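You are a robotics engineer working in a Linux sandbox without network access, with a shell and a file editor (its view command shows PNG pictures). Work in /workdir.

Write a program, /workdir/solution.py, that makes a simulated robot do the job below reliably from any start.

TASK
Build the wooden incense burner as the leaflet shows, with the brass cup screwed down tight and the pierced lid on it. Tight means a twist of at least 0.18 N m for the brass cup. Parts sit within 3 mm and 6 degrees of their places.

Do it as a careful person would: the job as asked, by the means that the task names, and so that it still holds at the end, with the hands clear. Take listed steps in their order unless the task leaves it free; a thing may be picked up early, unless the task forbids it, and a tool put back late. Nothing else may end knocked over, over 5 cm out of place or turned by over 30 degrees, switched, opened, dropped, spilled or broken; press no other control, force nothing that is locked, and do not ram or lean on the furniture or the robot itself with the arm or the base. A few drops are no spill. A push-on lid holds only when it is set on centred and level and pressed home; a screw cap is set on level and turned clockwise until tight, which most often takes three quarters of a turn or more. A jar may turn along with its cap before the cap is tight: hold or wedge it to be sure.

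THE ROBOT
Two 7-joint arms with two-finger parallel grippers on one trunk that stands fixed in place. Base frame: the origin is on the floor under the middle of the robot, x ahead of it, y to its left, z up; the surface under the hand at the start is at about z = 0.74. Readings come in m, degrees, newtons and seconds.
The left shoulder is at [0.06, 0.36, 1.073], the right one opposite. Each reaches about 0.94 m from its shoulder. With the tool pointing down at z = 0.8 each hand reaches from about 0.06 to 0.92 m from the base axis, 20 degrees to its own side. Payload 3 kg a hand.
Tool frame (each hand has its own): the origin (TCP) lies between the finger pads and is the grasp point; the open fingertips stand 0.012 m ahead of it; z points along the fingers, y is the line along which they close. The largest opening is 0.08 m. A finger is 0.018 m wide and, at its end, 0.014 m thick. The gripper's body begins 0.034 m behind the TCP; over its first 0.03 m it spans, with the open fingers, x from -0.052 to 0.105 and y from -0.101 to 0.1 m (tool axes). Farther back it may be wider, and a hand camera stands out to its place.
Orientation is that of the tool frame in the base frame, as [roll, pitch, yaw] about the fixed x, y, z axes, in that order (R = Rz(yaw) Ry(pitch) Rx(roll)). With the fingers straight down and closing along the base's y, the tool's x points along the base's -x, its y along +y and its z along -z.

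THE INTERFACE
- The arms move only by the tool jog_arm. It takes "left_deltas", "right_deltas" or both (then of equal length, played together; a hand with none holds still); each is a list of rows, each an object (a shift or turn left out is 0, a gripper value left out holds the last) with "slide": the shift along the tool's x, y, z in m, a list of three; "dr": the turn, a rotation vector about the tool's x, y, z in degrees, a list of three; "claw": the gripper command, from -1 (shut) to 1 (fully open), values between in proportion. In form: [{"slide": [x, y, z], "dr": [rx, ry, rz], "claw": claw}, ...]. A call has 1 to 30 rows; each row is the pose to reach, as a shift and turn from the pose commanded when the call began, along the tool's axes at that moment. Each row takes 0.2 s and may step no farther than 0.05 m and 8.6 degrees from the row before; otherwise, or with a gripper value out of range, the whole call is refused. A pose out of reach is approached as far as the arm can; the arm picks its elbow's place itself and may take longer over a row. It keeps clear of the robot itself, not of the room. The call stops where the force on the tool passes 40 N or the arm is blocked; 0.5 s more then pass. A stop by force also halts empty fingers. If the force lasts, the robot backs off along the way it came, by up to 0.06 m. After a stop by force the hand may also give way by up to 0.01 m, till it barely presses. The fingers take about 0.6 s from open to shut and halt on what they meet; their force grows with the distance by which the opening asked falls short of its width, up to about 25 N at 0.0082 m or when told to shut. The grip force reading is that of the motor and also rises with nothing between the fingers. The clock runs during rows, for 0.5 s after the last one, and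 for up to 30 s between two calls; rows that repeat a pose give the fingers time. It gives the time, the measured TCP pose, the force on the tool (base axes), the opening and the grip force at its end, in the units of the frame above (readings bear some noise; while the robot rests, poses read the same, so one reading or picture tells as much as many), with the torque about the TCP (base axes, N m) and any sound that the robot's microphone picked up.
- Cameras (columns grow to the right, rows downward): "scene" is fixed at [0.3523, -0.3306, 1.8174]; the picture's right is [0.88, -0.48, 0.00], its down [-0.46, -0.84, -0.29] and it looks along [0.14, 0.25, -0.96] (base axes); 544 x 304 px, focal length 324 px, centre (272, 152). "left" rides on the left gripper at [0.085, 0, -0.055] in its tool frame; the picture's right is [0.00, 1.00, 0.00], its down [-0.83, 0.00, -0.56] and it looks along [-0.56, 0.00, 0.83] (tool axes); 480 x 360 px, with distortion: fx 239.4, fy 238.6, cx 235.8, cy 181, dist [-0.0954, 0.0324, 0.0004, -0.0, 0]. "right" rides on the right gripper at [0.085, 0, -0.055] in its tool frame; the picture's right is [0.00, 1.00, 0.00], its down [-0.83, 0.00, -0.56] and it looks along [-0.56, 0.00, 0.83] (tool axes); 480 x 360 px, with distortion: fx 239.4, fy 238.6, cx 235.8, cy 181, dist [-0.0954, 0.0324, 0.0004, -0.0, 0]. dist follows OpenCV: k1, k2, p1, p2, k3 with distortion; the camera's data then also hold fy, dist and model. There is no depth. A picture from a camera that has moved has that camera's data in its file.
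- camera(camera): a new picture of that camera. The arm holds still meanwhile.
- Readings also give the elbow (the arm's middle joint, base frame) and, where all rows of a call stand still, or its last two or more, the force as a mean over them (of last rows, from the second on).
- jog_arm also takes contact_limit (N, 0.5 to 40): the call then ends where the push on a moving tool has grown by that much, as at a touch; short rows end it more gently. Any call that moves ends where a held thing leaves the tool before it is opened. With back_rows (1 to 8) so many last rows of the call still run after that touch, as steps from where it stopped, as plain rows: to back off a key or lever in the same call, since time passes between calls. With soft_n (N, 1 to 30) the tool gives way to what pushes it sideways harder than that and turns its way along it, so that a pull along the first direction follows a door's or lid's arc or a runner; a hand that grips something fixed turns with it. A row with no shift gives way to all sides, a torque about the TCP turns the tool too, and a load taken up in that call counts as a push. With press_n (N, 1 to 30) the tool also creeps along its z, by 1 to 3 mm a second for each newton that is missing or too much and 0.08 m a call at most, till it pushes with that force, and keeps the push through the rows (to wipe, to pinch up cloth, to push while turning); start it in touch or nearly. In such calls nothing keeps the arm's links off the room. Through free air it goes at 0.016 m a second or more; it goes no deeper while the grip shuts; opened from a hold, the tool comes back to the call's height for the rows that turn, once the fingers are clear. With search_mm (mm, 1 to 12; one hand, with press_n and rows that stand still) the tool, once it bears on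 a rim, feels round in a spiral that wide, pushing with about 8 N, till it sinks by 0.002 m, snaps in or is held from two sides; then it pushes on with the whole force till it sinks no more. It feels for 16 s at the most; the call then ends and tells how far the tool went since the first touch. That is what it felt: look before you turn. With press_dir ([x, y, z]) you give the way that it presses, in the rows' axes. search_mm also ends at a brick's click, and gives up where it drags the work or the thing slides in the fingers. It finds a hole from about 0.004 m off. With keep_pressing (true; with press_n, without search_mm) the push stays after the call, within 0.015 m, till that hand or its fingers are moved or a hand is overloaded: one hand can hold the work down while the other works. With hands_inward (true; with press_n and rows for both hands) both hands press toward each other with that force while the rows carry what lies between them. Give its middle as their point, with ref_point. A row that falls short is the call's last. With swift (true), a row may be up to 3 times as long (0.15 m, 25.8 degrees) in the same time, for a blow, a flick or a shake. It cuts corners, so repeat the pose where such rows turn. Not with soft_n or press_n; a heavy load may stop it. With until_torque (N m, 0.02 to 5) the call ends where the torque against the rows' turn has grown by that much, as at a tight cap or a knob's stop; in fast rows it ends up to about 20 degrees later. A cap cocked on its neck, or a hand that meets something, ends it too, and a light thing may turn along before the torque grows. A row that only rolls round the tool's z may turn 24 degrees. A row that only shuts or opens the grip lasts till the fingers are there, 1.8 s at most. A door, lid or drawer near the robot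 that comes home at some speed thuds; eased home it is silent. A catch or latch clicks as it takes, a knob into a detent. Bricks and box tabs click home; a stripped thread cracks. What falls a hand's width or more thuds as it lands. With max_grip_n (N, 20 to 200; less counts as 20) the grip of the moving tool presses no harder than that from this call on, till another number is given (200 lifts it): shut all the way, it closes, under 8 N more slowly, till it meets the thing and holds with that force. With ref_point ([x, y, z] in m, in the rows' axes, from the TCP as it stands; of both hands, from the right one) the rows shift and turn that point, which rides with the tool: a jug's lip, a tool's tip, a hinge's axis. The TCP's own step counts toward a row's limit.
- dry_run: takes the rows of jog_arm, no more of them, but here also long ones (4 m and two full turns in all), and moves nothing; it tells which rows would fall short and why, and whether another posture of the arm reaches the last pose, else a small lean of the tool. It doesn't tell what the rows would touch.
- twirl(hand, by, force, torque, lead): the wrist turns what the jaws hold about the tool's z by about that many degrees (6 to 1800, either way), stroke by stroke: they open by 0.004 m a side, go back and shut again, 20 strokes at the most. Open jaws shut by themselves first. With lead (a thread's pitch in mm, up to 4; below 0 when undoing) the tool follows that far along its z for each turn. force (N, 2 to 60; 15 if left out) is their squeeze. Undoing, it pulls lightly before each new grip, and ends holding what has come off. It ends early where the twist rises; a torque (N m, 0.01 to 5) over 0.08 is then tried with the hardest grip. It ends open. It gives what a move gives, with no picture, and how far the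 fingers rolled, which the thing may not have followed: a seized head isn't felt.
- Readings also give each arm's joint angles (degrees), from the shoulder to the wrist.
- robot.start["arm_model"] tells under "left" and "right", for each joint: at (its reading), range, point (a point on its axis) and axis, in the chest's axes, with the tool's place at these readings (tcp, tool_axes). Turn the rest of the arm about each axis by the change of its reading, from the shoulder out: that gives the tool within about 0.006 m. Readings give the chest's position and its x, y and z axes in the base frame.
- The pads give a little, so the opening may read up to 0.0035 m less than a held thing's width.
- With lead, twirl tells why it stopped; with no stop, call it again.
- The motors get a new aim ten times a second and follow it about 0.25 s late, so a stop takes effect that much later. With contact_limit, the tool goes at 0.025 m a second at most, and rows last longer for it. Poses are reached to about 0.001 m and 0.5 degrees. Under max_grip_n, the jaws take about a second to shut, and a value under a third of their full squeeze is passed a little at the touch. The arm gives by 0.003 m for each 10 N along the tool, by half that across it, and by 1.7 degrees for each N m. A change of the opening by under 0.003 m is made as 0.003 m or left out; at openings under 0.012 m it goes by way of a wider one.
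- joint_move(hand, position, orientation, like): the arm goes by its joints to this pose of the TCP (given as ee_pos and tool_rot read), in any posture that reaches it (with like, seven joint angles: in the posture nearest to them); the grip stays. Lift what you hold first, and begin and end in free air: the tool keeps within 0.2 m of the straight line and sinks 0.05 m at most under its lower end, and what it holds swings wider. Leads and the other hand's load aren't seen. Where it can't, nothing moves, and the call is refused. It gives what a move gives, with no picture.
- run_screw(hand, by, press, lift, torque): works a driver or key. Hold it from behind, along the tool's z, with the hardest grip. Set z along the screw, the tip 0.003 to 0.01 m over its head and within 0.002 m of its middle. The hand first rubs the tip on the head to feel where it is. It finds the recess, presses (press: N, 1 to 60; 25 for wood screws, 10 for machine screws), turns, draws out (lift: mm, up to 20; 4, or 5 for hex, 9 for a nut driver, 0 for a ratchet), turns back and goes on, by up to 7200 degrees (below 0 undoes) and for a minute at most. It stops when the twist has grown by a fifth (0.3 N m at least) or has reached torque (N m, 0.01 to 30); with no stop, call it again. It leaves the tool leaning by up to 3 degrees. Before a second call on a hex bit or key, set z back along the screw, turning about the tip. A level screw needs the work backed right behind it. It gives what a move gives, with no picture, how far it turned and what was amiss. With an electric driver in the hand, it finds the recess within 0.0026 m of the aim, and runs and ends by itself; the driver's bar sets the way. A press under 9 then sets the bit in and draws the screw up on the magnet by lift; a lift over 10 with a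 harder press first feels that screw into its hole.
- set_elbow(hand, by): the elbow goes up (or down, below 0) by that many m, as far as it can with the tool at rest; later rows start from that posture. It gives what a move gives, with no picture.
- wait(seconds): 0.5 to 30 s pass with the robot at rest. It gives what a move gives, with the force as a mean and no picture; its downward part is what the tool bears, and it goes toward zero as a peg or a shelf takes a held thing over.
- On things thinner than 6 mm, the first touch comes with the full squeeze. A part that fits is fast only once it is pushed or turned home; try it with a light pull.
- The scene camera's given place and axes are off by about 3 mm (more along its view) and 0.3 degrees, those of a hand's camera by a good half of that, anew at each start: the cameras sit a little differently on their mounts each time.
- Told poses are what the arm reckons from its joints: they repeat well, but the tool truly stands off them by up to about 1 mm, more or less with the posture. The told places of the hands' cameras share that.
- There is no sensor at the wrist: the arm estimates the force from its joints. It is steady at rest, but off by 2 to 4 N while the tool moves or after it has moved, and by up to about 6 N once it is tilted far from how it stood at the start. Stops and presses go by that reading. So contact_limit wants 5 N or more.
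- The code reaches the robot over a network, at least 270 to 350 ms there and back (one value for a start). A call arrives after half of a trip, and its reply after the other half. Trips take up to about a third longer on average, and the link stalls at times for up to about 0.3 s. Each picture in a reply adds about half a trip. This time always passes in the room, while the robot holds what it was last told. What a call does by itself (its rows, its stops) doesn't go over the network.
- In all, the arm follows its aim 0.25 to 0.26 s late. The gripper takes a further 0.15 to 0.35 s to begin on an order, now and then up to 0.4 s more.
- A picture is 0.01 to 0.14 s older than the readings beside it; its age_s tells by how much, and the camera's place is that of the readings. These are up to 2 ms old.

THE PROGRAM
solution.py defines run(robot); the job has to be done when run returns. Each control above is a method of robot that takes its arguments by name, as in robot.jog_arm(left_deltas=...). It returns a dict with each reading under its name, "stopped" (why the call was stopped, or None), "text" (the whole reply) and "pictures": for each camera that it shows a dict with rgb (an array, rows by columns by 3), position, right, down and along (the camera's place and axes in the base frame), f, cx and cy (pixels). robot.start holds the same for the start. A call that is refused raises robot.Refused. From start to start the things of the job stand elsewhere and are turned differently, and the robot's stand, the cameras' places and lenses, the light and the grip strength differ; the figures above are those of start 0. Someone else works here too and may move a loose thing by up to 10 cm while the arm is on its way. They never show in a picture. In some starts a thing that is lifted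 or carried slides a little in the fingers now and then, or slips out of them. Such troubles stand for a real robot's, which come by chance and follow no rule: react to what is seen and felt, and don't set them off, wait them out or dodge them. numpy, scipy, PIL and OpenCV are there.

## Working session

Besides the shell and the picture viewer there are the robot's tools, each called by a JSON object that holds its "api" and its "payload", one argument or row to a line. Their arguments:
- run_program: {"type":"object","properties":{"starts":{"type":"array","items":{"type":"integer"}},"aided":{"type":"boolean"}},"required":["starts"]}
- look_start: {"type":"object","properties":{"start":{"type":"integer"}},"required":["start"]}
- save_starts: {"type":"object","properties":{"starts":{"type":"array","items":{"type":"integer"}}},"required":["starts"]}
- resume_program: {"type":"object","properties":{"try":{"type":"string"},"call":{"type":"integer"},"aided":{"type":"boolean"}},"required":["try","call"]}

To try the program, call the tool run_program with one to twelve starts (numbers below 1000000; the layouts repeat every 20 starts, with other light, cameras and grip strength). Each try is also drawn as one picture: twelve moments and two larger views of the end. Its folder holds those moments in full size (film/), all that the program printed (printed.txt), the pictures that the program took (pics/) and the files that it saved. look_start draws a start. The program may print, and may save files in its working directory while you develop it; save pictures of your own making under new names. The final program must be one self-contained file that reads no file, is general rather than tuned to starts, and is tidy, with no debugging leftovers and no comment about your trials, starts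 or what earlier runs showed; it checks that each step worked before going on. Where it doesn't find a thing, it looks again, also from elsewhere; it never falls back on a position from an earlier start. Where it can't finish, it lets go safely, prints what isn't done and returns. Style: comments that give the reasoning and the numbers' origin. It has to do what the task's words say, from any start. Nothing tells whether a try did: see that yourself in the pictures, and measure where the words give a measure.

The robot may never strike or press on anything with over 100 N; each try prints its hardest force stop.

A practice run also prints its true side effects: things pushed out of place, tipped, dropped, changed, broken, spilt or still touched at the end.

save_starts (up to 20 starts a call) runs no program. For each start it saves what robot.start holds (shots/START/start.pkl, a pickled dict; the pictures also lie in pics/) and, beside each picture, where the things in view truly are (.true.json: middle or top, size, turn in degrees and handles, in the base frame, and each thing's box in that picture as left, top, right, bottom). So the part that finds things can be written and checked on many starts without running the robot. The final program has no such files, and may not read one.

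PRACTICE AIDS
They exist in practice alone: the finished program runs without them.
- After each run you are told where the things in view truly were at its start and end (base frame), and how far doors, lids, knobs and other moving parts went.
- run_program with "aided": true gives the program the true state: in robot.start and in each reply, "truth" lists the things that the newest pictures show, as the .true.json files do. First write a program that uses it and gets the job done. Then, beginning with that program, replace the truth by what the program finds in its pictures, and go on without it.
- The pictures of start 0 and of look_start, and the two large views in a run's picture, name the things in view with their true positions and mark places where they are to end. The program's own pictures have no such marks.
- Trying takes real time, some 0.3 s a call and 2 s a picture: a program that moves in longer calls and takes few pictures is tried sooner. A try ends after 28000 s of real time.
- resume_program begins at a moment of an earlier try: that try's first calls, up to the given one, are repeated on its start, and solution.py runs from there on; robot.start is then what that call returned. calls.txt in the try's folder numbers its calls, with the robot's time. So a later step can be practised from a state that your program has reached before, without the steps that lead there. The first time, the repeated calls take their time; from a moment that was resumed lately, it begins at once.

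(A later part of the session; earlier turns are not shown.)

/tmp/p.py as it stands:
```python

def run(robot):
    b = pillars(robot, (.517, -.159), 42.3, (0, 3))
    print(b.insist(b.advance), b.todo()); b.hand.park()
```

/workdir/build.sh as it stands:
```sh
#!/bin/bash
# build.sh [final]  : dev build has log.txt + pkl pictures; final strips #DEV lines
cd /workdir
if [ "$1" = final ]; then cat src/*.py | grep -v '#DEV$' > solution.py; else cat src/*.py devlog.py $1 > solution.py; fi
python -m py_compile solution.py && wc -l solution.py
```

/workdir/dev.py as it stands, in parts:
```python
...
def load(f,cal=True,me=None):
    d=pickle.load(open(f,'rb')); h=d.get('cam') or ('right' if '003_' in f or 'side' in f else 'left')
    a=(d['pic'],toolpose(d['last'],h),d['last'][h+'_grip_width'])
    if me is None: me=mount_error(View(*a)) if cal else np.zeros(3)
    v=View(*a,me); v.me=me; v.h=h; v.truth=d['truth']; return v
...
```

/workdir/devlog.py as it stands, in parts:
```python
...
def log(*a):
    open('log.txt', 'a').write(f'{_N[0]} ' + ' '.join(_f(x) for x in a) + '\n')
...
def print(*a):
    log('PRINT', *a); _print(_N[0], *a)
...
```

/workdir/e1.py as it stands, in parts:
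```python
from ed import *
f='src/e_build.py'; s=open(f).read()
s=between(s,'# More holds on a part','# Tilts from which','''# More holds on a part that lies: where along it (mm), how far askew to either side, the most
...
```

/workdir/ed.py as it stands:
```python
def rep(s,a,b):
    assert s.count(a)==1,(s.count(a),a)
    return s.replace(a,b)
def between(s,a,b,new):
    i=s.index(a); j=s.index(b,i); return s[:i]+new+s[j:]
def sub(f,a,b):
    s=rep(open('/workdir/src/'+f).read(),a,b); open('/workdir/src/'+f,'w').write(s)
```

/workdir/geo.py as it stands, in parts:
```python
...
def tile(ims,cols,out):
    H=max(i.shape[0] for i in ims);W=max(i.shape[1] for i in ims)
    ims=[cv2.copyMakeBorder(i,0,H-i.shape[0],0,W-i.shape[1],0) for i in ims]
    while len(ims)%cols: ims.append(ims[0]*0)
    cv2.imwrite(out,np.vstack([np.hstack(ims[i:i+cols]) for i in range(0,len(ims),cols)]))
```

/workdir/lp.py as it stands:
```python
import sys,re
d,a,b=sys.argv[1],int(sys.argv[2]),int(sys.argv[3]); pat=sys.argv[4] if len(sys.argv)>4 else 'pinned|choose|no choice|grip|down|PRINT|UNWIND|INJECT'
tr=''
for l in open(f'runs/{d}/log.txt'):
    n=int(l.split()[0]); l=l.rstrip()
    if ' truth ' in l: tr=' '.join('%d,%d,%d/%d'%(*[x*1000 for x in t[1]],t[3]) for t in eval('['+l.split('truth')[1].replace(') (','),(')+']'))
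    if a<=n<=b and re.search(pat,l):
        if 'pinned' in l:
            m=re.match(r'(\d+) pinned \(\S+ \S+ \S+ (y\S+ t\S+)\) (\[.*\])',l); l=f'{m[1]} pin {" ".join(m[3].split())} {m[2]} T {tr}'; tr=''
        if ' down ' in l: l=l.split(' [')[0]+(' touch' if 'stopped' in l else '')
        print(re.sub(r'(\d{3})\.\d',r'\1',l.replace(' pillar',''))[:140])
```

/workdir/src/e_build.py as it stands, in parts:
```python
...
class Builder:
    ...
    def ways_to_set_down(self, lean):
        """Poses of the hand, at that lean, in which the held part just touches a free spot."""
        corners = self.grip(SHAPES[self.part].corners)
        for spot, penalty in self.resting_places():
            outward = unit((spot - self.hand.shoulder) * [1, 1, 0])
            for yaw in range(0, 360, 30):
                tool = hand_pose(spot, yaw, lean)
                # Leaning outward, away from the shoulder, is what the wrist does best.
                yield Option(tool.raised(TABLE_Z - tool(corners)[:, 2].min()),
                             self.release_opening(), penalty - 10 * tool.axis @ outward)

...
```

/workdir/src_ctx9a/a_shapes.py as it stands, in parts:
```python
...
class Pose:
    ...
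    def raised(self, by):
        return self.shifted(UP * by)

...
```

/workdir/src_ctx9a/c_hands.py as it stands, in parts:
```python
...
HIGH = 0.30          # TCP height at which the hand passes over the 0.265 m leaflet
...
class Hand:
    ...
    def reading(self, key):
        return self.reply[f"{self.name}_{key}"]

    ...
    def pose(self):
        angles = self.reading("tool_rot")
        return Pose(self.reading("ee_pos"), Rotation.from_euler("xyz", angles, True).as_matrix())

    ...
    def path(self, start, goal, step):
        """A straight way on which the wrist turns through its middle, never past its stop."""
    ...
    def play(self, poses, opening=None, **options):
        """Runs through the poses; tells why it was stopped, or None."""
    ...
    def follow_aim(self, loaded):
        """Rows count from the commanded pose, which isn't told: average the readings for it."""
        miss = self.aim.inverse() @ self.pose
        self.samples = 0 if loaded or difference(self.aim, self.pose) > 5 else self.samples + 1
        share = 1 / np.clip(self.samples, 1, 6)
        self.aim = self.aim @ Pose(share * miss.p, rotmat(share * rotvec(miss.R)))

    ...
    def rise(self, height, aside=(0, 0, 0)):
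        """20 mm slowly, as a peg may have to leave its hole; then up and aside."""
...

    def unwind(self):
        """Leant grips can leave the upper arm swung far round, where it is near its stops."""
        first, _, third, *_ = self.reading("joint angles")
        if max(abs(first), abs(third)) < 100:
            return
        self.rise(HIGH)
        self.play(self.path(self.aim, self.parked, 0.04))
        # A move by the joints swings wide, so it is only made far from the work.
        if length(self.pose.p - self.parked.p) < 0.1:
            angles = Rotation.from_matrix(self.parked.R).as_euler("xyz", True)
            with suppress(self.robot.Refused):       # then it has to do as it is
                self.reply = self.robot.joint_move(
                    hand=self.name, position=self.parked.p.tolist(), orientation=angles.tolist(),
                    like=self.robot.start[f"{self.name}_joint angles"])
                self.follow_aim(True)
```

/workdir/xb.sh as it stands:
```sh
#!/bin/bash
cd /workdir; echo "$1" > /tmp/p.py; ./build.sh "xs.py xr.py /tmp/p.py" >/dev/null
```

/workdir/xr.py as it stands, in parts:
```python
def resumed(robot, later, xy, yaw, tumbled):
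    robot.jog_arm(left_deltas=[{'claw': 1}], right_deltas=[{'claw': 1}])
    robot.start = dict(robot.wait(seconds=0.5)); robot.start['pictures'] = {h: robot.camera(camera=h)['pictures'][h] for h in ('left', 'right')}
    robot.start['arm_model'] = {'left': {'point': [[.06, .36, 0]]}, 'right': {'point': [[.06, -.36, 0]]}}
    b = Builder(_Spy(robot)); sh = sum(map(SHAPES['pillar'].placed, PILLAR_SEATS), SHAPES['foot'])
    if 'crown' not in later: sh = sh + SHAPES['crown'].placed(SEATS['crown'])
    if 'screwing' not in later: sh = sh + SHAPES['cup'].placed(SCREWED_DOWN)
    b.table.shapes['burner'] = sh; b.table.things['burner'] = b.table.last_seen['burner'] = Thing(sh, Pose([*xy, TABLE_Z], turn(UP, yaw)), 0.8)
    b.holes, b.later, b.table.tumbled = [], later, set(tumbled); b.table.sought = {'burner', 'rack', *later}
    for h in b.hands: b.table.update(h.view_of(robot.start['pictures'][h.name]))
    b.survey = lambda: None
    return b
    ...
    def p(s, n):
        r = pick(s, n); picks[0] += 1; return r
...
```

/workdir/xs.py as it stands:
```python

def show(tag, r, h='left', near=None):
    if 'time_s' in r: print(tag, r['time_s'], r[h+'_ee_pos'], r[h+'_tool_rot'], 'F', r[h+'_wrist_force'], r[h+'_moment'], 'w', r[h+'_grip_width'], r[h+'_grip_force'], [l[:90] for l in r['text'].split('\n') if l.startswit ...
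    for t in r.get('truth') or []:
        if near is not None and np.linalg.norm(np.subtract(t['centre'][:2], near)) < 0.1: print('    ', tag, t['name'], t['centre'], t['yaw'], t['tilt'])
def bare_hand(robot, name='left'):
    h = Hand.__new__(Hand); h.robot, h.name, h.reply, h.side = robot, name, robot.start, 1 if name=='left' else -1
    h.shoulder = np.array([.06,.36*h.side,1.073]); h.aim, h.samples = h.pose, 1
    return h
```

{"api": "run_program", "payload": {
  "starts": [1,3,9,11,12,16,18,19],
  "aided": true
}}

```text
start 1: the program ran to its end; ended at 1508 s after 666 calls; force stops 0; side effects: none; picture: runs/066_start1/film.png
truly, at the start (base frame, m): burner foot middle [0.652, 0.058, 0.806], turned 19.0 degrees; brass pillar middle [0.536, 0.351, 0.791], turned -80.0 degrees; brass pillar middle [0.544, 0.306, 0.791], turned -80.0 degrees; brass pillar middle [0.552, 0.261, 0.791], turned -80.0 degrees; brass pillar middle [0.56, 0.215, 0.791], turned -80.0 degrees; burner crown middle [0.593, -0.21, 0.77], turned -70.0 degrees; pierced lid middle [0.636, -0.336, 0.766], turned -69.0 degrees; brass cup middle [0.637, -0.423, 0.766], turned -58.0 degrees; pillar rack middle [0.548, 0.283, 0.753], turned -80.0 degrees
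truly, at the end (base frame, m): burner foot middle [0.654, 0.067, 0.806], turned 21.0 degrees; brass pillar middle [0.69, 0.051, 0.821], turned -50.0 degrees; brass pillar middle [0.638, 0.031, 0.821], turned 75.0 degrees; brass pillar middle [0.67, 0.103, 0.821], turned -78.0 degrees; brass pillar middle [0.744, 0.083, 0.749], turned -15.0 degrees; burner crown middle [0.693, -0.027, 0.776], turned -68.0 degrees; pierced lid middle [0.636, -0.336, 0.766], turned -69.0 degrees; brass cup middle [0.637, -0.423, 0.766], turned -58.0 degrees; pillar rack middle [0.548, 0.285, 0.753], turned -80.0 degrees
120 Setback: INJECTED slip.
185 Setback: the left hand didn't reach far enough.
322 Setback: the pillar isn't where it was.
377 Setback: the burner isn't where it was.
398 Setback: neither hand had a free way to the pillar.
417 Setback: neither hand had a free way to the pillar.
436 Setback: neither hand had a free way to the pillar.
455 Setback: neither hand had a free way to the pillar.
474 Setback: neither hand had a free way to the pillar.
493 Setback: neither hand had a free way to the pillar.
512 Setback: neither hand had a free way to the pillar.
531 Setback: neither hand had a free way to the pillar.
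550 Setback: neither hand had a free way to the pillar.
569 Setback: neither hand had a free way to the pillar.
588 Setback: neither hand had a free way to the pillar.
607 Setback: neither hand had a free way to the pillar.
626 Setback: neither hand had a free way to the pillar.
645 Setback: neither hand had a free way to the pillar.
664 Setback: neither hand had a free way to the pillar.
666 Not done: pillar, crown, cup, screwing, lid.

start 3: the program ran to its end; ended at 1092 s after 516 calls; force stops 0; side effects: none; picture: runs/066_start3/film.png
truly, at the start (base frame, m): burner foot middle [0.53, -0.019, 0.806], turned 80.0 degrees; brass pillar middle [0.677, 0.256, 0.791], turned -97.0 degrees; brass pillar middle [0.671, 0.21, 0.791], turned -97.0 degrees; brass pillar middle [0.665, 0.165, 0.791], turned -97.0 degrees; brass pillar middle [0.659, 0.119, 0.791], turned -97.0 degrees; burner crown middle [0.596, -0.209, 0.77], turned 45.0 degrees; pierced lid middle [0.74, -0.434, 0.766], turned -55.0 degrees; brass cup middle [0.599, -0.346, 0.766], turned -167.0 degrees; pillar rack middle [0.668, 0.188, 0.753], turned -97.0 degrees
truly, at the end (base frame, m): burner foot middle [0.529, -0.02, 0.806], turned 80.0 degrees; burner crown middle [0.53, -0.02, 0.877], turned -10.0 degrees; pierced lid middle [0.74, -0.434, 0.766], turned -55.0 degrees; brass cup middle [0.546, -0.035, 0.887], turned -147.0 degrees
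133 Setback: INJECTED slip.
180 Setback: INJECTED slip.
205 Setback: the cup is nowhere to be seen.
229 Setback: the cup is nowhere to be seen.
252 Setback: the cup is nowhere to be seen.
275 Setback: the cup is nowhere to be seen.
298 Setback: the cup is nowhere to be seen.
323 Setback: the cup is nowhere to be seen.
346 Setback: the cup is nowhere to be seen.
369 Setback: the cup is nowhere to be seen.
393 Setback: the cup is nowhere to be seen.
417 Setback: the cup is nowhere to be seen.
441 Setback: the cup is nowhere to be seen.
465 Setback: the cup is nowhere to be seen.
489 Setback: the cup is nowhere to be seen.
513 Setback: the cup is nowhere to be seen.
516 Not done: cup, screwing, lid.

start 9: the program ran to its end; ended at 1079 s after 529 calls; force stops 0; side effects: none; picture: runs/066_start9/film.png
truly, at the start (base frame, m): burner foot middle [0.383, -0.058, 0.806], turned -105.0 degrees; brass pillar middle [0.553, 0.338, 0.791], turned -82.0 degrees; brass pillar middle [0.559, 0.292, 0.791], turned -82.0 degrees; brass pillar middle [0.566, 0.247, 0.791], turned -82.0 degrees; brass pillar middle [0.572, 0.201, 0.791], turned -82.0 degrees; burner crown middle [0.607, -0.112, 0.77], turned -75.0 degrees; pierced lid middle [0.616, -0.365, 0.766], turned 155.0 degrees; brass cup middle [0.524, -0.257, 0.766], turned -77.0 degrees; pillar rack middle [0.562, 0.269, 0.753], turned -82.0 degrees; leaflet middle [0.811, -0.033, 0.873], turned -85.0 degrees
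truly, at the end (base frame, m): burner foot middle [0.383, -0.059, 0.806], turned -105.0 degrees; burner crown middle [0.382, -0.06, 0.877], turned 75.0 degrees; pierced lid middle [0.616, -0.365, 0.766], turned 155.0 degrees; brass cup middle [0.393, -0.079, 0.887], turned -61.0 degrees; pillar rack middle [0.562, 0.269, 0.753], turned -82.0 degrees
126 Setback: INJECTED slip.
189 Setback: INJECTED slip.
214 Setback: the cup is nowhere to be seen.
238 Setback: the cup is nowhere to be seen.
262 Setback: the cup is nowhere to be seen.
286 Setback: the cup is nowhere to be seen.
310 Setback: the cup is nowhere to be seen.
334 Setback: the cup is nowhere to be seen.
358 Setback: the cup is nowhere to be seen.
382 Setback: the cup is nowhere to be seen.
406 Setback: the cup is nowhere to be seen.
430 Setback: the cup is nowhere to be seen.
454 Setback: the cup is nowhere to be seen.
478 Setback: the cup is nowhere to be seen.
502 Setback: the cup is nowhere to be seen.
526 Setback: the cup is nowhere to be seen.
529 Not done: cup, screwing, lid.

start 11: the program ran to its end; ended at 1652 s after 751 calls; force stops 0; side effects: none; picture: runs/066_start11/film.png
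truly, at the start (base frame, m): burner foot middle [0.64, 0.052, 0.806], turned -43.0 degrees; brass pillar middle [0.714, 0.331, 0.791], turned -86.0 degrees; brass pillar middle [0.718, 0.285, 0.791], turned -86.0 degrees; brass pillar middle [0.722, 0.239, 0.791], turned -86.0 degrees; brass pillar middle [0.725, 0.193, 0.791], turned -86.0 degrees; burner crown middle [0.574, -0.131, 0.77], turned -102.0 degrees; pierced lid middle [0.799, -0.399, 0.766], turned -174.0 degrees; brass cup middle [0.648, -0.272, 0.766], turned -17.0 degrees
truly, at the end (base frame, m): burner foot middle [0.65, 0.044, 0.806], turned -40.0 degrees; brass pillar middle [0.646, 0.083, 0.821], turned 77.0 degrees; brass pillar middle [0.689, 0.047, 0.821], turned -154.0 degrees; brass pillar middle [0.653, 0.004, 0.821], turned 138.0 degrees; burner crown middle [0.584, -0.059, 0.77], turned -159.0 degrees; pierced lid middle [0.799, -0.399, 0.766], turned -174.0 degrees; brass cup middle [0.648, -0.272, 0.766], turned -17.0 degrees
19 Setback: the pillar has slid in the fingers.
71 Setback: the pillar has slid in the fingers.
185 Setback: INJECTED slip.
215 Setback: the part slipped out of the fingers.
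261 Setback: the part slipped out of the fingers.
285 Setback: the part slipped out of the fingers.
459 Setback: the pillar isn't where it seemed to be.
486 Setback: the pillar isn't where it seemed to be.
501 Setback: the pillar isn't where it seemed to be.
528 Setback: the pillar isn't where it seemed to be.
545 Setback: the pillar isn't where it seemed to be.
572 Setback: the pillar is nowhere to be seen.
601 Setback: the pillar isn't where it seemed to be.
614 Setback: the pillar isn't where it seemed to be.
627 Setback: the pillar isn't where it seemed to be.
654 Setback: the pillar is nowhere to be seen.
672 Setback: the pillar isn't where it seemed to be.
694 Setback: the pillar isn't where it seemed to be.
707 Setback: the pillar isn't where it seemed to be.
734 Setback: the pillar isn't where it seemed to be.
747 Setback: the pillar isn't where it seemed to be.
751 Not done: pillar, crown, cup, screwing, lid.

start 12: the program ran to its end; ended at 1544 s after 709 calls; force stops 0; side effects: burner pillar on the floor; picture: runs/066_start12/film.png
truly, at the start (base frame, m): burner foot middle [0.531, 0.079, 0.806], turned 76.0 degrees; brass pillar middle [0.629, 0.347, 0.791], turned -64.0 degrees; brass pillar middle [0.649, 0.305, 0.791], turned -64.0 degrees; brass pillar middle [0.669, 0.264, 0.791], turned -64.0 degrees; brass pillar middle [0.69, 0.223, 0.791], turned -64.0 degrees; burner crown middle [0.53, -0.191, 0.77], turned 127.0 degrees; pierced lid middle [0.659, -0.163, 0.766], turned 169.0 degrees; brass cup middle [0.565, -0.043, 0.766], turned -89.0 degrees; pillar rack middle [0.659, 0.285, 0.753], turned -64.0 degrees
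truly, at the end (base frame, m): burner foot middle [0.501, 0.094, 0.806], turned 69.0 degrees; brass pillar middle [0.517, 0.058, 0.821], turned 96.0 degrees; brass pillar middle [0.538, 0.111, 0.821], turned -69.0 degrees; brass pillar middle [0.465, 0.078, 0.821], turned -62.0 degrees; burner crown middle [0.685, 0.085, 0.77], turned -106.0 degrees; pierced lid middle [0.659, -0.163, 0.766], turned 169.0 degrees; brass cup middle [0.565, -0.043, 0.766], turned -89.0 degrees; pillar rack middle [0.659, 0.285, 0.753], turned -64.0 degrees
73 Setback: the part slipped out of the fingers.
98 Setback: the part slipped out of the fingers.
201 Setback: INJECTED slip.
340 Setback: the part slipped out of the fingers.
437 Setback: the pillar isn't where it seemed to be.
464 Setback: the pillar is nowhere to be seen.
481 Setback: the pillar isn't where it seemed to be.
492 Setback: the pillar isn't where it seemed to be.
503 Setback: the pillar isn't where it seemed to be.
514 Setback: the pillar isn't where it seemed to be.
540 Setback: the pillar is nowhere to be seen.
558 Setback: the pillar isn't where it seemed to be.
569 Setback: the pillar isn't where it seemed to be.
595 Setback: the pillar is nowhere to be seen.
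613 Setback: the pillar isn't where it seemed to be.
624 Setback: the pillar isn't where it seemed to be.
650 Setback: the pillar is nowhere to be seen.
694 Setback: the pillar isn't where it seemed to be.
705 Setback: the pillar isn't where it seemed to be.
709 Not done: pillar, crown, cup, screwing, lid.

start 16: the program ran to its end; ended at 936 s after 576 calls; force stops 0; side effects: burner crown was dropped, not set down; burner cup was dropped, not set down; burner lid was dropped, not set down; picture: runs/066_start16/film.png
truly, at the start (base frame, m): burner foot middle [0.505, 0.09, 0.806], turned -174.0 degrees; brass pillar middle [0.576, 0.354, 0.791], turned -72.0 degrees; brass pillar middle [0.591, 0.311, 0.791], turned -72.0 degrees; brass pillar middle [0.605, 0.267, 0.791], turned -72.0 degrees; brass pillar middle [0.619, 0.223, 0.791], turned -72.0 degrees; burner crown middle [0.39, -0.187, 0.77], turned 70.0 degrees; pierced lid middle [0.543, -0.247, 0.766], turned -97.0 degrees; brass cup middle [0.675, -0.245, 0.766], turned -13.0 degrees; pillar rack middle [0.598, 0.289, 0.753], turned -72.0 degrees; leaflet middle [0.84, 0.084, 0.873], turned -88.0 degrees
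truly, at the end (base frame, m): burner foot middle [0.514, 0.094, 0.806], turned 164.0 degrees; brass pillar middle [0.494, 0.129, 0.821], turned -139.0 degrees; brass pillar middle [0.479, 0.075, 0.821], turned 177.0 degrees; brass pillar middle [0.548, 0.113, 0.821], turned -93.0 degrees; brass pillar middle [0.533, 0.06, 0.821], turned -139.0 degrees; burner crown middle [0.514, 0.094, 0.876], turned 74.0 degrees; pierced lid middle [0.521, -0.234, 0.766], turned -63.0 degrees; brass cup middle [0.514, 0.094, 0.887], turned -65.0 degrees; pillar rack middle [0.598, 0.289, 0.753], turned -72.0 degrees
135 Setback: INJECTED slip.
180 Setback: INJECTED slip.
402 Setback: INJECTED slip.
481 Setback: the right hand didn't reach far enough.
485 Setback: the right hand didn't reach far enough.
489 Setback: the right hand didn't reach far enough.
493 Setback: the right hand didn't reach far enough.
496 Setback: the right hand didn't reach far enough.
499 Setback: the right hand didn't reach far enough.
502 Setback: the right hand didn't reach far enough.
505 Setback: the right hand didn't reach far enough.
509 Setback: the right hand didn't reach far enough.
512 Setback: the right hand didn't reach far enough.
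515 Setback: the right hand didn't reach far enough.
518 Setback: the right hand didn't reach far enough.
521 Setback: the right hand didn't reach far enough.
525 Setback: the right hand didn't reach far enough.
528 Setback: the right hand didn't reach far enough.
531 Setback: the right hand didn't reach far enough.
534 Setback: the right hand didn't reach far enough.
537 Setback: the right hand didn't reach far enough.
540 Setback: the right hand didn't reach far enough.
543 Setback: the right hand didn't reach far enough.
546 Setback: the right hand didn't reach far enough.
549 Setback: the right hand didn't reach far enough.
552 Setback: the right hand didn't reach far enough.
555 Setback: the right hand didn't reach far enough.
558 Setback: the right hand didn't reach far enough.
561 Setback: the right hand didn't reach far enough.
564 Setback: the right hand didn't reach far enough.
569 Setback: the right hand didn't reach far enough.
576 Setback: the right hand didn't reach far enough.
576 Not done: lid.

start 18: the program ran to its end; ended at 1281 s after 650 calls; force stops 1, the hardest at 40 N; side effects: none; picture: runs/066_start18/film.png
truly, at the start (base frame, m): burner foot middle [0.406, 0.093, 0.806], turned -2.0 degrees; brass pillar middle [0.436, 0.354, 0.791], turned -78.0 degrees; brass pillar middle [0.446, 0.309, 0.791], turned -78.0 degrees; brass pillar middle [0.456, 0.264, 0.791], turned -78.0 degrees; brass pillar middle [0.465, 0.219, 0.791], turned -78.0 degrees; burner crown middle [0.341, -0.087, 0.77], turned -161.0 degrees; pierced lid middle [0.545, -0.252, 0.766], turned -105.0 degrees; brass cup middle [0.595, -0.003, 0.766], turned 48.0 degrees; pillar rack middle [0.451, 0.286, 0.753], turned -78.0 degrees
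truly, at the end (base frame, m): burner foot middle [0.398, 0.133, 0.806], turned -13.0 degrees; brass pillar middle [0.405, 0.322, 0.748], turned 12.0 degrees; brass pillar middle [0.419, 0.099, 0.821], turned 10.0 degrees; brass pillar middle [0.431, 0.154, 0.821], turned 92.0 degrees; brass pillar middle [0.365, 0.112, 0.821], turned 31.0 degrees; burner crown middle [0.263, 0.065, 0.788], turned 179.0 degrees; pierced lid middle [0.545, -0.252, 0.766], turned -105.0 degrees; brass cup middle [0.595, -0.003, 0.766], turned 48.0 degrees; pillar rack middle [0.451, 0.287, 0.753], turned -78.0 degrees
112 Setback: INJECTED slip.
138 Setback: the left hand didn't reach far enough.
150 Setback: the left hand didn't reach far enough.
191 Setback: the pillar isn't where it was.
421 Setback: the pillar isn't where it was.
440 Setback: the left hand has met something.
455 Setback: the pillar isn't where it was.
470 Setback: the pillar isn't where it was.
485 Setback: the pillar isn't where it was.
500 Setback: the pillar isn't where it was.
515 Setback: the pillar isn't where it was.
532 Setback: the left hand has met something.
547 Setback: the pillar isn't where it was.
564 Setback: the left hand has met something.
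579 Setback: the pillar isn't where it was.
596 Setback: the pillar isn't where it was.
611 Setback: the pillar isn't where it was.
630 Setback: the pillar isn't where it was.
645 Setback: the pillar isn't where it was.
650 Not done: pillar, crown, cup, screwing, lid.

start 19: the program ran to its end; ended at 691 s after 334 calls; force stops 7, the hardest at 71 N; side effects: none; picture: runs/066_start19/film.png
truly, at the start (base frame, m): burner foot middle [0.616, -0.179, 0.806], turned -78.0 degrees; brass pillar middle [0.54, 0.184, 0.791], turned -68.0 degrees; brass pillar middle [0.558, 0.142, 0.791], turned -68.0 degrees; brass pillar middle [0.575, 0.099, 0.791], turned -68.0 degrees; brass pillar middle [0.592, 0.057, 0.791], turned -68.0 degrees; burner crown middle [0.434, -0.223, 0.77], turned 46.0 degrees; pierced lid middle [0.728, -0.38, 0.766], turned 21.0 degrees; brass cup middle [0.605, -0.299, 0.766], turned 120.0 degrees; pillar rack middle [0.566, 0.121, 0.753], turned -68.0 degrees; leaflet middle [0.858, -0.105, 0.873], turned -86.0 degrees
truly, at the end (base frame, m): burner foot middle [0.643, -0.194, 0.806], turned -64.0 degrees; brass pillar middle [0.743, -0.182, 0.749], turned -35.0 degrees; brass pillar middle [0.605, -0.181, 0.821], turned -84.0 degrees; brass pillar middle [0.68, -0.206, 0.821], turned -137.0 degrees; brass pillar middle [0.731, -0.153, 0.749], turned -38.0 degrees; burner crown middle [0.643, -0.194, 0.886], turned 76.0 degrees; pierced lid middle [0.728, -0.38, 0.766], turned 21.0 degrees; brass cup middle [0.605, -0.299, 0.766], turned 120.0 degrees
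123 Setback: INJECTED slip.
155 Setback: the right hand has met something.
173 Setback: the right hand has met something.
187 Setback: the pillar isn't where it seemed to be.
199 Setback: the right hand has met something.
213 Setback: the pillar isn't where it seemed to be.
221 Setback: the pillar isn't where it seemed to be.
234 Setback: the pillar isn't where it seemed to be.
245 Setback: the right hand has met something.
263 Setback: the pillar isn't where it seemed to be.
280 Setback: the pillar isn't where it seemed to be.
293 Setback: the pillar isn't where it seemed to be.
304 Setback: the right hand has met something.
318 Setback: the pillar isn't where it seemed to be.
329 Setback: the right hand has met something.
334 Not done: pillar, pillar, pillar, crown, cup, screwing, lid.
```

```bash
cd /workdir && cat > t50.py <<'E'
import glob,re,collections
C=collections.Counter(); G=collections.Counter(); runs=0; slippy=0; ev=[]
for f in sorted(glob.glob('runs/0[2-6]*_start*/log.txt')):
    L=open(f).read().split('\n'); part=None; s=0; g=collections.Counter(); last=''
    if not any(l.startswith('3 table') or l.startswith('2 table') for l in L[:4]): continue
    try: T={int(l.split()[0]):float(l.split()[1]) for l in open(f.replace('log','calls'))}
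    except Exception: T={}
    for l in L:
        m=re.match(r'(\d+) grip (\w+)',l)
        if m: part=m[2]; g[part]+=1; n0=int(m[1])
        if 'PRINT' in l and ('slipped out' in l or 'should be in the fingers' in l or 'has slid' in l):
            k='slid' if 'has slid' in l else 'out'; C[part,k]+=1; s=1; n=int(l.split()[0])
            if part!='pillar': ev.append((f[5:-8],part,n,round(T.get(n-1,0)-T.get(n0,0)),round(T.get(n,0)-T.get(n0,0)),last))
        m=re.match(r'\d+ (grip|choose|held|compare|push|down)',l)
        if m: last=m[1]
    runs+=1; slippy+=s; G+=g
print(runs,slippy,dict(G),dict(C))
for e in ev: print(*e)
E
python t50.py; python lp.py 066_start16 400 500 'pinned|choose|no choice|grip|down|PRINT|UNWIND|INJECT|>>' | cut -c1-200
```

```text
132 57 {'pillar': 1030, 'crown': 107, 'cup': 112, 'lid': 110} {('pillar', 'out'): 84, ('lid', 'out'): 22, ('crown', 'out'): 26, ('pillar', 'slid'): 16, ('cup', 'out'): 23}
028_start60 lid 272 0 3 grip
028_start70 crown 113 4 5 choose
028_start74 crown 109 0 3 grip
032_start62 crown 236 4 5 choose
032_start62 cup 276 4 6 choose
032_start64 crown 211 4 6 choose
032_start64 cup 251 4 6 choose
034_start45 crown 282 4 6 choose
034_start45 cup 324 4 7 choose
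034_start45 lid 528 4 6 choose
034_start65 crown 193 4 6 choose
034_start66 crown 182 4 5 choose
034_start67 crown 191 4 6 choose
034_start67 cup 231 4 5 choose
034_start67 lid 449 4 5 choose
038_start116 crown 158 4 6 choose
038_start117 lid 322 4 7 choose
038_start128 lid 309 0 4 grip
039_start117 lid 17 5 5 choose
042_start104 crown 108 4 6 choose
042_start104 cup 157 4 7 choose
042_start105 crown 110 4 6 choose
042_start105 cup 158 4 7 choose
042_start105 cup 224 4 6 choose
042_start105 lid 442 4 6 choose
042_start105 lid 523 4 6 choose
042_start110 crown 118 4 5 choose
042_start110 cup 162 4 6 choose
042_start110 cup 206 4 6 choose
042_start110 lid 484 4 6 choose
042_start110 lid 537 4 5 choose
042_start112 crown 202 4 6 choose
042_start117 crown 110 4 6 choose
042_start117 cup 159 4 6 choose
042_start118 crown 136 4 6 choose
048_start117 cup 83 0 6 grip
049_start141 crown 116 4 6 choose
049_start143 crown 108 4 6 choose
049_start143 cup 150 4 6 choose
049_start143 cup 233 0 2 grip
049_start143 cup 254 4 7 choose
049_start143 lid 469 0 2 grip
049_start143 lid 485 4 8 choose
049_start143 lid 590 4 6 choose
049_start146 crown 289 0 3 grip
049_start146 crown 308 4 6 choose
049_start146 cup 353 4 7 choose
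049_start146 cup 424 4 6 choose
049_start146 lid 621 4 7 choose
049_start146 lid 638 4 7 choose
049_start149 crown 110 4 6 choose
049_start153 crown 116 4 6 choose
049_start153 cup 174 4 7 choose
049_start153 cup 214 4 7 choose
049_start153 lid 427 4 6 choose
049_start153 lid 443 4 6 choose
049_start155 crown 138 4 6 choose
049_start155 cup 197 4 7 choose
049_start155 cup 213 4 6 choose
049_start155 lid 444 4 7 choose
049_start159 crown 122 4 6 choose
049_start159 cup 167 4 6 choose
049_start160 crown 116 4 6 choose
049_start160 cup 158 4 6 choose
049_start160 cup 185 5 8 choose
049_start160 lid 447 4 6 choose
049_start160 lid 515 4 6 choose
050_start155 lid 39 0 0 grip
051_start201 crown 116 0 3 grip
051_start205 lid 372 29 30 choose
051_start209 crown 112 0 3 grip
401 choose right -19.5 -38 (513 93.3 950 y51.8 t0.2) 6
402   >> jog_arm heard: thud
402 INJECT 11 (517 44.2 983 y50.3 t0.2)
402 PRINT Setback: INJECTED slip.
412 pin [507 -49.5 752] y-219 t116 T 507,-50,756/117
414 choose left 33.2 48 (518 -58.4 763 y-39.0 t25.0) 11
421 grip lid 0.053 (-7.0 0.0 -8.6 y-179 t38.4)
422 no choice left 0
422 no choice left 0
422 no choice left 0
423 choose left -20.8 132 (430 -220 763 y30.0 t24.9) 105
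425 down (430 -220 762 y29.9 t25.0)
437 pin [ 416 -226. 753. ] y-146 t117 T 416,-226,756/117
439 choose right 20.3 -32 (427 -218 763 y34.1 t0.0) 29
446 grip lid 0.0528 (-10.0 -0.6 -5.6 y-179 t62.2)
447 no choice right 0
447 no choice right 0
447 no choice right 0
448 choose right -28.6 114 (430 -220 763 y-180 t0.1) 177
451 down (430 -220 763 y-180 t0.1)
465 pin [ 445 -218 753] y-1.3 t116 T 445,-218,756/117
466 choose right -14.0 -66 (460 -218 756 y-1.8 t135) 36
473 grip lid 0.0139 (36.4 -0.3 19.3 y0.5 t108)
474 no choice right 0
474 no choice right 0
475 choose right -24.1 -31 (550 -220 788 y30.0 t146) 268
477 down (549 -219 791 y29.9 t146) touch
481 PRINT Setback: the right hand didn't reach far enough.
485 PRINT Setback: the right hand didn't reach far enough.
489 PRINT Setback: the right hand didn't reach far enough.
493 PRINT Setback: the right hand didn't reach far enough.
496 PRINT Setback: the right hand didn't reach far enough.
499 PRINT Setback: the right hand didn't reach far enough.
```

```bash
cd /workdir && ls runs/066_start16/*.pkl | tail -8 | xargs -n1 basename | tr '\n' ' '; python - <<'E'
import pickle,glob
for f in sorted(glob.glob('/workdir/runs/066_start16/*.pkl'))[-5:]:
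    l=pickle.load(open(f,'rb'))['last']; print(f[-8:],l['right_ee_pos'],l['right_tool_rot'],l['right_joint angles'],l['right_elbow'])
d=pickle.load(open('/workdir/shots/0/start.pkl','rb'))['arm_model']['right']; print(d['range'])
E
grep -E '^(47[7-9]|48[0-9]|56[4-9]|57.) ' runs/066_start16/log.txt | cut -c1-250; sed -n 477,490p runs/066_start16/calls.txt; ls runs/066_start16/film
```

```text
548r.pkl 551r.pkl 554r.pkl 557r.pkl 560r.pkl 563r.pkl 566r.pkl 571r.pkl 557r.pkl [0.4946, -0.258, 0.9947] [-177.4, 24.9, -149.3] [92.3, 11.1, -93.1, 130.6, -139.2, -32.7, 119.7] [0.14, -0.2999, 1.384]
560r.pkl [0.4919, -0.2644, 0.9946] [-177.5, 24.9, -150.2] [94.9, 11.0, -96.5, 131.4, -139.3, -32.5, 119.8] [0.1371, -0.3022, 1.3849]
563r.pkl [0.4904, -0.2687, 0.994] [-177.5, 24.9, -150.7] [96.1, 10.9, -98.2, 131.9, -139.2, -32.3, 119.5] [0.136, -0.3029, 1.386]
566r.pkl [0.4898, -0.2731, 0.9941] [-177.6, 24.4, -151.2] [95.3, 11.3, -98.0, 131.9, -139.4, -32.9, 119.8] [0.1368, -0.302, 1.3849]
571r.pkl [0.4853, -0.2817, 0.9987] [-177.1, 24.9, -152.0] [101.5, 12.2, -105.8, 133.3, -138.1, -33.1, 118.1] [0.1288, -0.2998, 1.387]
[[-164.0, 164.0], [-99.0, 99.0], [-164.0, 164.0], [6.0, 174.0], [-164.0, 164.0], [-33.0, 179.0], [-209.0, 119.0]]
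477 down (549.9 -219.7 791.4 y29.9 t146.3) [1.3, -0.2, -0.3] stopped in row 16 (right hand): the force on the tool changed by as much as was asked; the commanded pose now lies on the row's line, as far along as the tool got
481 PRINT Setback: the right hand didn't reach far enough.
484 table None rack burner racked []
484 truth ('lid', [0.521, -0.234, 0.766], -63.0, 0)
485 PRINT Setback: the right hand didn't reach far enough.
488 table None rack burner racked []
488 truth ('lid', [0.521, -0.234, 0.766], -63.0, 0)
489 PRINT Setback: the right hand didn't reach far enough.
564 PRINT Setback: the right hand didn't reach far enough.
566 table None rack burner lid(520.9 -234.5 739.0 y20.7 t0.0)s0.84 racked []
566 truth ('lid', [0.521, -0.234, 0.766], -63.0, 0)
569 PRINT Setback: the right hand didn't reach far enough.
571 table None rack burner lid(520.8 -234.4 739.3 y-7.1 t0.0)s0.87 racked []
571 truth ('lid', [0.521, -0.234, 0.766], -63.0, 0)
576 PRINT Setback: the right hand didn't reach far enough.
576 PRINT Not done: lid.
477 801.2 s jog_arm
478 802.9 s jog_arm
479 804.5 s jog_arm
480 808.4 s jog_arm
481 811.3 s jog_arm
482 812.7 s jog_arm
483 814.1 s jog_arm
484 814.5 s camera
485 817.5 s jog_arm
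486 818.6 s jog_arm
487 820.0 s jog_arm
488 820.3 s camera
489 822.8 s jog_arm
490 823.8 s jog_arm
00_0s.png
01_42s.png
02_77s.png
03_115s.png
04_163s.png
05_229s.png
06_321s.png
07_442s.png
08_607s.png
09_716s.png
10_840s.png
11_936s.png
```

```bash
cd /workdir && PYTHONPATH=. python - <<'E'
from ed import *
f='/workdir/src/c_hands.py'; s=open(f).read()
i=s.index("    def unwind(self):")
s=s[:i]+'''    def unwind(self):
        """Leant grips can leave the upper arm or the forearm turned far round, near its stops."""
        if max(map(abs, self.reading("joint angles")[:5:2])) < 100:
            return
        # A move by the joints swings wide, so it is only made high above the work.
        aloft = self.parked.raised(0.1)
        self.rise(aloft.height)
        self.play(self.path(self.aim, aloft, 0.04))
        if self.pose.height > HIGH + 0.05:
            angles = Rotation.from_matrix(aloft.R).as_euler("xyz", True)
            with suppress(self.robot.Refused):       # then it has to do as it is
                self.reply = self.robot.joint_move(
                    hand=self.name, position=aloft.p.tolist(), orientation=angles.tolist(),
                    like=self.robot.start[f"{self.name}_joint angles"])
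                self.follow_aim(True)


'''
open(f,'w').write(s)
E
sed -i "s/^    robot.start\['arm_model'\]/    robot.start['left_joint angles'] = [14.7, -4.1, 5.1, 134.8, 0.5, 49.2, 19.4]; robot.start['right_joint angles'] = [4.9, -23.1, 4.5, 148.0, 2.3, 55.0, 8.0]\n&/" xr.py
./xb.sh "
def run(robot):
    b = resumed(robot, ['lid'], (.514, .094), 74, ['lid']); print(b.hand.reading('joint angles'))
    print(b.insist(b.advance), b.todo()); b.hand.park()
"
python - <<'E'
import cv2,glob,sys
sys.path.insert(0,'/workdir')
from geo import tile
ims=[]
for s in (1,3,9,11,18,19):
    im=cv2.imread(sorted(glob.glob(f'/workdir/runs/066_start{s}/film/*'))[-1])[20:380]; im=im.copy(); cv2.putText(im,str(s),(5,20),0,.7,(255,255,255)); ims.append(im)
tile(ims,3,'/workdir/v/a.png')
E
```

```text
(no output)
```

{"api": "resume_program", "payload": {
  "try": "066_start16",
  "call": 480,
  "aided": true
}}

```text
start 16: the program ran to its end; ended at 988 s after 124 calls; force stops 0; side effects: burner crown was dropped, not set down; burner cup was dropped, not set down; burner lid was dropped, not set down; picture: runs/067_start16/film.png
truly, at the start (base frame, m): burner foot middle [0.505, 0.09, 0.806], turned -174.0 degrees; brass pillar middle [0.576, 0.354, 0.791], turned -72.0 degrees; brass pillar middle [0.591, 0.311, 0.791], turned -72.0 degrees; brass pillar middle [0.605, 0.267, 0.791], turned -72.0 degrees; brass pillar middle [0.619, 0.223, 0.791], turned -72.0 degrees; burner crown middle [0.39, -0.187, 0.77], turned 70.0 degrees; pierced lid middle [0.543, -0.247, 0.766], turned -97.0 degrees; brass cup middle [0.675, -0.245, 0.766], turned -13.0 degrees; pillar rack middle [0.598, 0.289, 0.753], turned -72.0 degrees; leaflet middle [0.84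, 0.084, 0.873], turned -88.0 degrees
truly, at the end (base frame, m): burner crown middle [0.514, 0.094, 0.876], turned 74.0 degrees; pierced lid middle [0.514, 0.095, 0.932], turned -85.0 degrees; brass cup middle [0.514, 0.094, 0.887], turned -65.0 degrees; pillar rack middle [0.598, 0.289, 0.753], turned -72.0 degrees
0 [4.9, -23.1, 4.5, 148.0, 2.3, 55.0, 8.0]
3 Setback: the right hand didn't reach far enough.
11 Setback: the right hand didn't reach far enough.
18 Setback: the right hand didn't reach far enough.
25 Setback: the right hand didn't reach far enough.
32 Setback: the right hand didn't reach far enough.
39 Setback: the right hand didn't reach far enough.
46 Setback: the right hand didn't reach far enough.
53 Setback: the right hand didn't reach far enough.
60 Setback: the right hand didn't reach far enough.
67 Setback: the right hand didn't reach far enough.
74 Setback: the right hand didn't reach far enough.
81 Setback: the right hand didn't reach far enough.
88 Setback: the right hand didn't reach far enough.
119 True []
```

View /workdir/v/a.png

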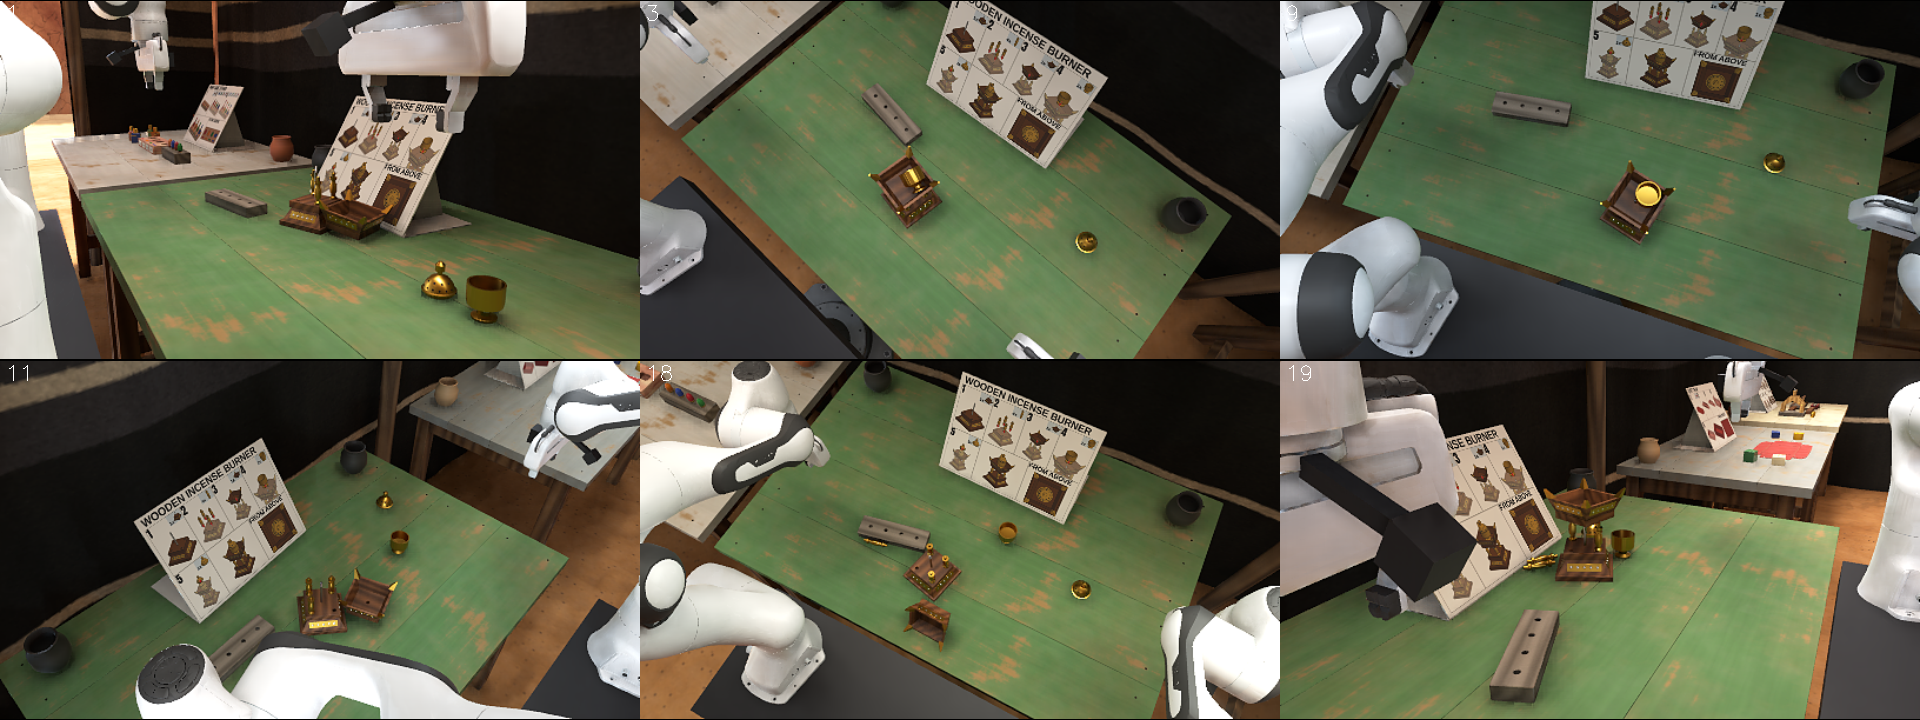

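```bash
cd /workdir && sed -n 481,505p runs/067_start16/calls.txt | tr '\n' ';'; ./xb.sh "
def run(robot):
    h = bare_hand(robot, 'right'); J = lambda t: print(t, h.reading('ee_pos'), h.reading('tool_rot'), h.reading('joint angles'), h.reply.get('stopped'))
    J('start')
    h.play(h.path(h.aim, h.aim.at_height(.4), .025)); J('rise'); print(h.reply['text'][:500])
    for p, like in (([.42, -.5, 1.14], 1), ([.42, -.5, 1.14], 0), ([.5, -.3, 1.14], 1), ([.5, -.3, 1.14], 0)):
        try:
            h.reply = robot.joint_move(hand='right', position=p, orientation=[180, 0, 180], **({'like': [4.9, -23.1, 4.5, 148.0, 2.3, 55.0, 8.0]} if like else {})); J('jm'); break
        except robot.Refused as e: print(p, like, e)
"
```

```text
481 810.8 s jog_arm;482 812.1 s wait;483 812.4 s camera;484 812.9 s camera;485 817.7 s jog_arm;486 819.1 s jog_arm;487 820.1 s jog_arm;488 821.2 s jog_arm;489 822.7 s jog_arm;490 823.1 s camera;491 825.1 s jog_arm;492 826.2 s jog_arm;493 828.0 s jog_arm;494 829.4 s jog_arm;495 830.4 s jog_arm;496 831.4 s jog_arm;497 831.8 s camera;498 834.2 s jog_arm;499 835.3 s jog_arm;500 836.3 s jog_arm;501 837.8 s jog_arm;502 838.9 s jog_arm;503 839.9 s jog_arm;504 840.2 s camera;505 842.5 s jog_arm;
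```

{"api": "resume_program", "payload": {
  "try": "066_start16",
  "call": 480
}}

```text
start 16: the program ran to its end; ended at 817 s after 2 calls; force stops 0; side effects: burner crown was dropped, not set down; burner cup was dropped, not set down; burner lid was dropped, not set down; picture: runs/068_start16/film.png
truly, at the start (base frame, m): burner foot middle [0.505, 0.09, 0.806], turned -174.0 degrees; brass pillar middle [0.576, 0.354, 0.791], turned -72.0 degrees; brass pillar middle [0.591, 0.311, 0.791], turned -72.0 degrees; brass pillar middle [0.605, 0.267, 0.791], turned -72.0 degrees; brass pillar middle [0.619, 0.223, 0.791], turned -72.0 degrees; burner crown middle [0.39, -0.187, 0.77], turned 70.0 degrees; pierced lid middle [0.543, -0.247, 0.766], turned -97.0 degrees; brass cup middle [0.675, -0.245, 0.766], turned -13.0 degrees; pillar rack middle [0.598, 0.289, 0.753], turned -72.0 degrees; leaflet middle [0.84, 0.084, 0.873], turned -88.0 degrees
truly, at the end (base frame, m): burner foot middle [0.514, 0.094, 0.806], turned 164.0 degrees; brass pillar middle [0.494, 0.129, 0.821], turned -139.0 degrees; brass pillar middle [0.548, 0.113, 0.821], turned -93.0 degrees; pierced lid middle [0.521, -0.234, 0.766], turned -63.0 degrees; pillar rack middle [0.598, 0.289, 0.753], turned -72.0 degrees
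0 start [0.5306, -0.2321, 0.9791] [-179.8, 33.7, -150.0] [-8.6, 4.2, 10.8, 130.6, -135.1, -20.4, 112.8] None
0 rise [0.5298, -0.2321, 1.0516] [-179.8, 34.4, -149.9] [105.9, 7.3, -106.0, 125.7, -135.2, -32.6, 118.3] None
0 time_s: 812.0
left_ee_pos: [0.4204, 0.4988, 1.0415]
left_tool_rot: [180.0, -0.1, 180.0]
left_wrist_force: [-1.0, 1.3, 0.9]
left_moment: [-0.15, -0.07, 0.11]
left_grip_width: 0.0801
left_grip_force: 0.1
left_joint angles: [-6.9, -27.2, -13.7, 150.0, -7.4, 56.9, -15.1]
left_elbow: [-0.015, 0.3709, 1.3911]
right_ee_pos: [0.5298, -0.2321, 1.0516]
right_tool_rot: [-179.8, 34.4, -149.9]
right_wrist_force: [-0.7, -0.6, -0.3]
right_moment: [-0.17, 0.13, -0.05]
right_grip_width: 0.0249
right_grip_force: 
0 jm [0.4195, -0.5005, 1.1396] [179.9, 0.0, 180.0] [-6.0, -32.0, -13.0, 138.9, -7.1, 72.6, -14.9] None
```

```bash
cd /workdir && PYTHONPATH=. python - <<'E'
from ed import *
sub('c_hands.py','if self.pose.height > HIGH + 0.05:','if self.pose.height > HIGH - 0.05:')
sub('e_build.py','penalty - 10 * tool.axis @ outward','penalty - 20 * tool.axis @ outward')
E
python lp.py 066_start18 400 535 'pinned|choose|no choice|grip|down|PRINT|UNWIND|INJECT|>>|close' | cut -c1-170; grep -n 'stopped' runs/066_start18/log.txt | grep -v 'changed by' | cut -c1-200; python t32.py 066_start18:416 066_start18:421 066_start18:438 066_start18:455 066_start18:470 066_start18:530
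```

```text
400 choose left -4.4 -41 (363 111 841 y-125 t0.1) 6
416 pin [406 321 745] y-255 t88.5 T 405,322,748/90 263,65,788/75
417 choose left 95.6 -27 (399 345 756 y-74.8 t25.0) 10
421 close (411 286 748 y-261 t90.0)s0.32
421 PRINT Setback: the isn't where it was.
427 UNWIND [-5.2, -27.3, -15.6, 150, -8.5, 56.6, -14.3]
433 pin [407 322 747] y-257 t84.8 T 405,322,748/90 263,65,788/75
434 choose left 81.1 -30 (402 342 756 y-77.6 t25.0) 13
438 close (412 286 748 y-258 t90.0)s0.67
440   >> jog_arm stopped in row 2 (left hand): the force on the tool passed its limit at 40 N (the readings are from after the stop); the co
440 PRINT Setback: the left hand has met something.
450 pin [407 323 747] y-256 t84.0 T 405,322,748/90 263,65,788/75
451 choose left 63.9 6 (402 343 760 y-41.7 t25.0) 15
455 close (422 291 747 y-249 t84.0)s0.11
455 PRINT Setback: the isn't where it was.
465 pin [407 322. 747] y-257 t85.1 T 405,322,748/90 263,65,788/75
466 choose left 90.5 -29 (401 346 753 y-76.8 t0.0) 12
470 close (411 285 748 y-261 t90.0)s0.28
470 PRINT Setback: the isn't where it was.
480 pin [407 323 747] y-257 t81.4 T 405,322,748/90 263,65,788/75
481 choose left 65.6 6 (402 343 760 y-41.7 t0.0) 15
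485 close (415 292 746 y-257 t81.4)s0.09
485 PRINT Setback: the isn't where it was.
495 pin [407 323 745] y-256 t80.1 T 405,322,748/90 263,65,788/75
496 choose left 94.8 6 (402 343 761 y-41.6 t0.0) 13
500 close (410 292 746 y-264 t80.1)s0.09
500 PRINT Setback: the isn't where it was.
510 pin [408 321 745] y-250 t87.0 T 405,322,748/90 263,65,788/75
511 choose left 120 -24 (400 345 756 y-71.1 t25.0) 3
515 close (423 289 748 y-248 t90.0)s0.13
515 PRINT Setback: the isn't where it was.
525 pin [406 322. 745] y-256 t83.8 T 405,322,748/90 263,65,788/75
526 choose left 95.4 6 (401 342 761 y-41.8 t25.0) 8
530 close (413 288 747 y-256 t83.8)s0.47
532 PRINT Setback: the left hand has met something.
342:440   >> jog_arm stopped in row 2 (left hand): the force on the tool passed its limit at 40 N (the readings are from after the stop); the commanded pose is now the mea
```

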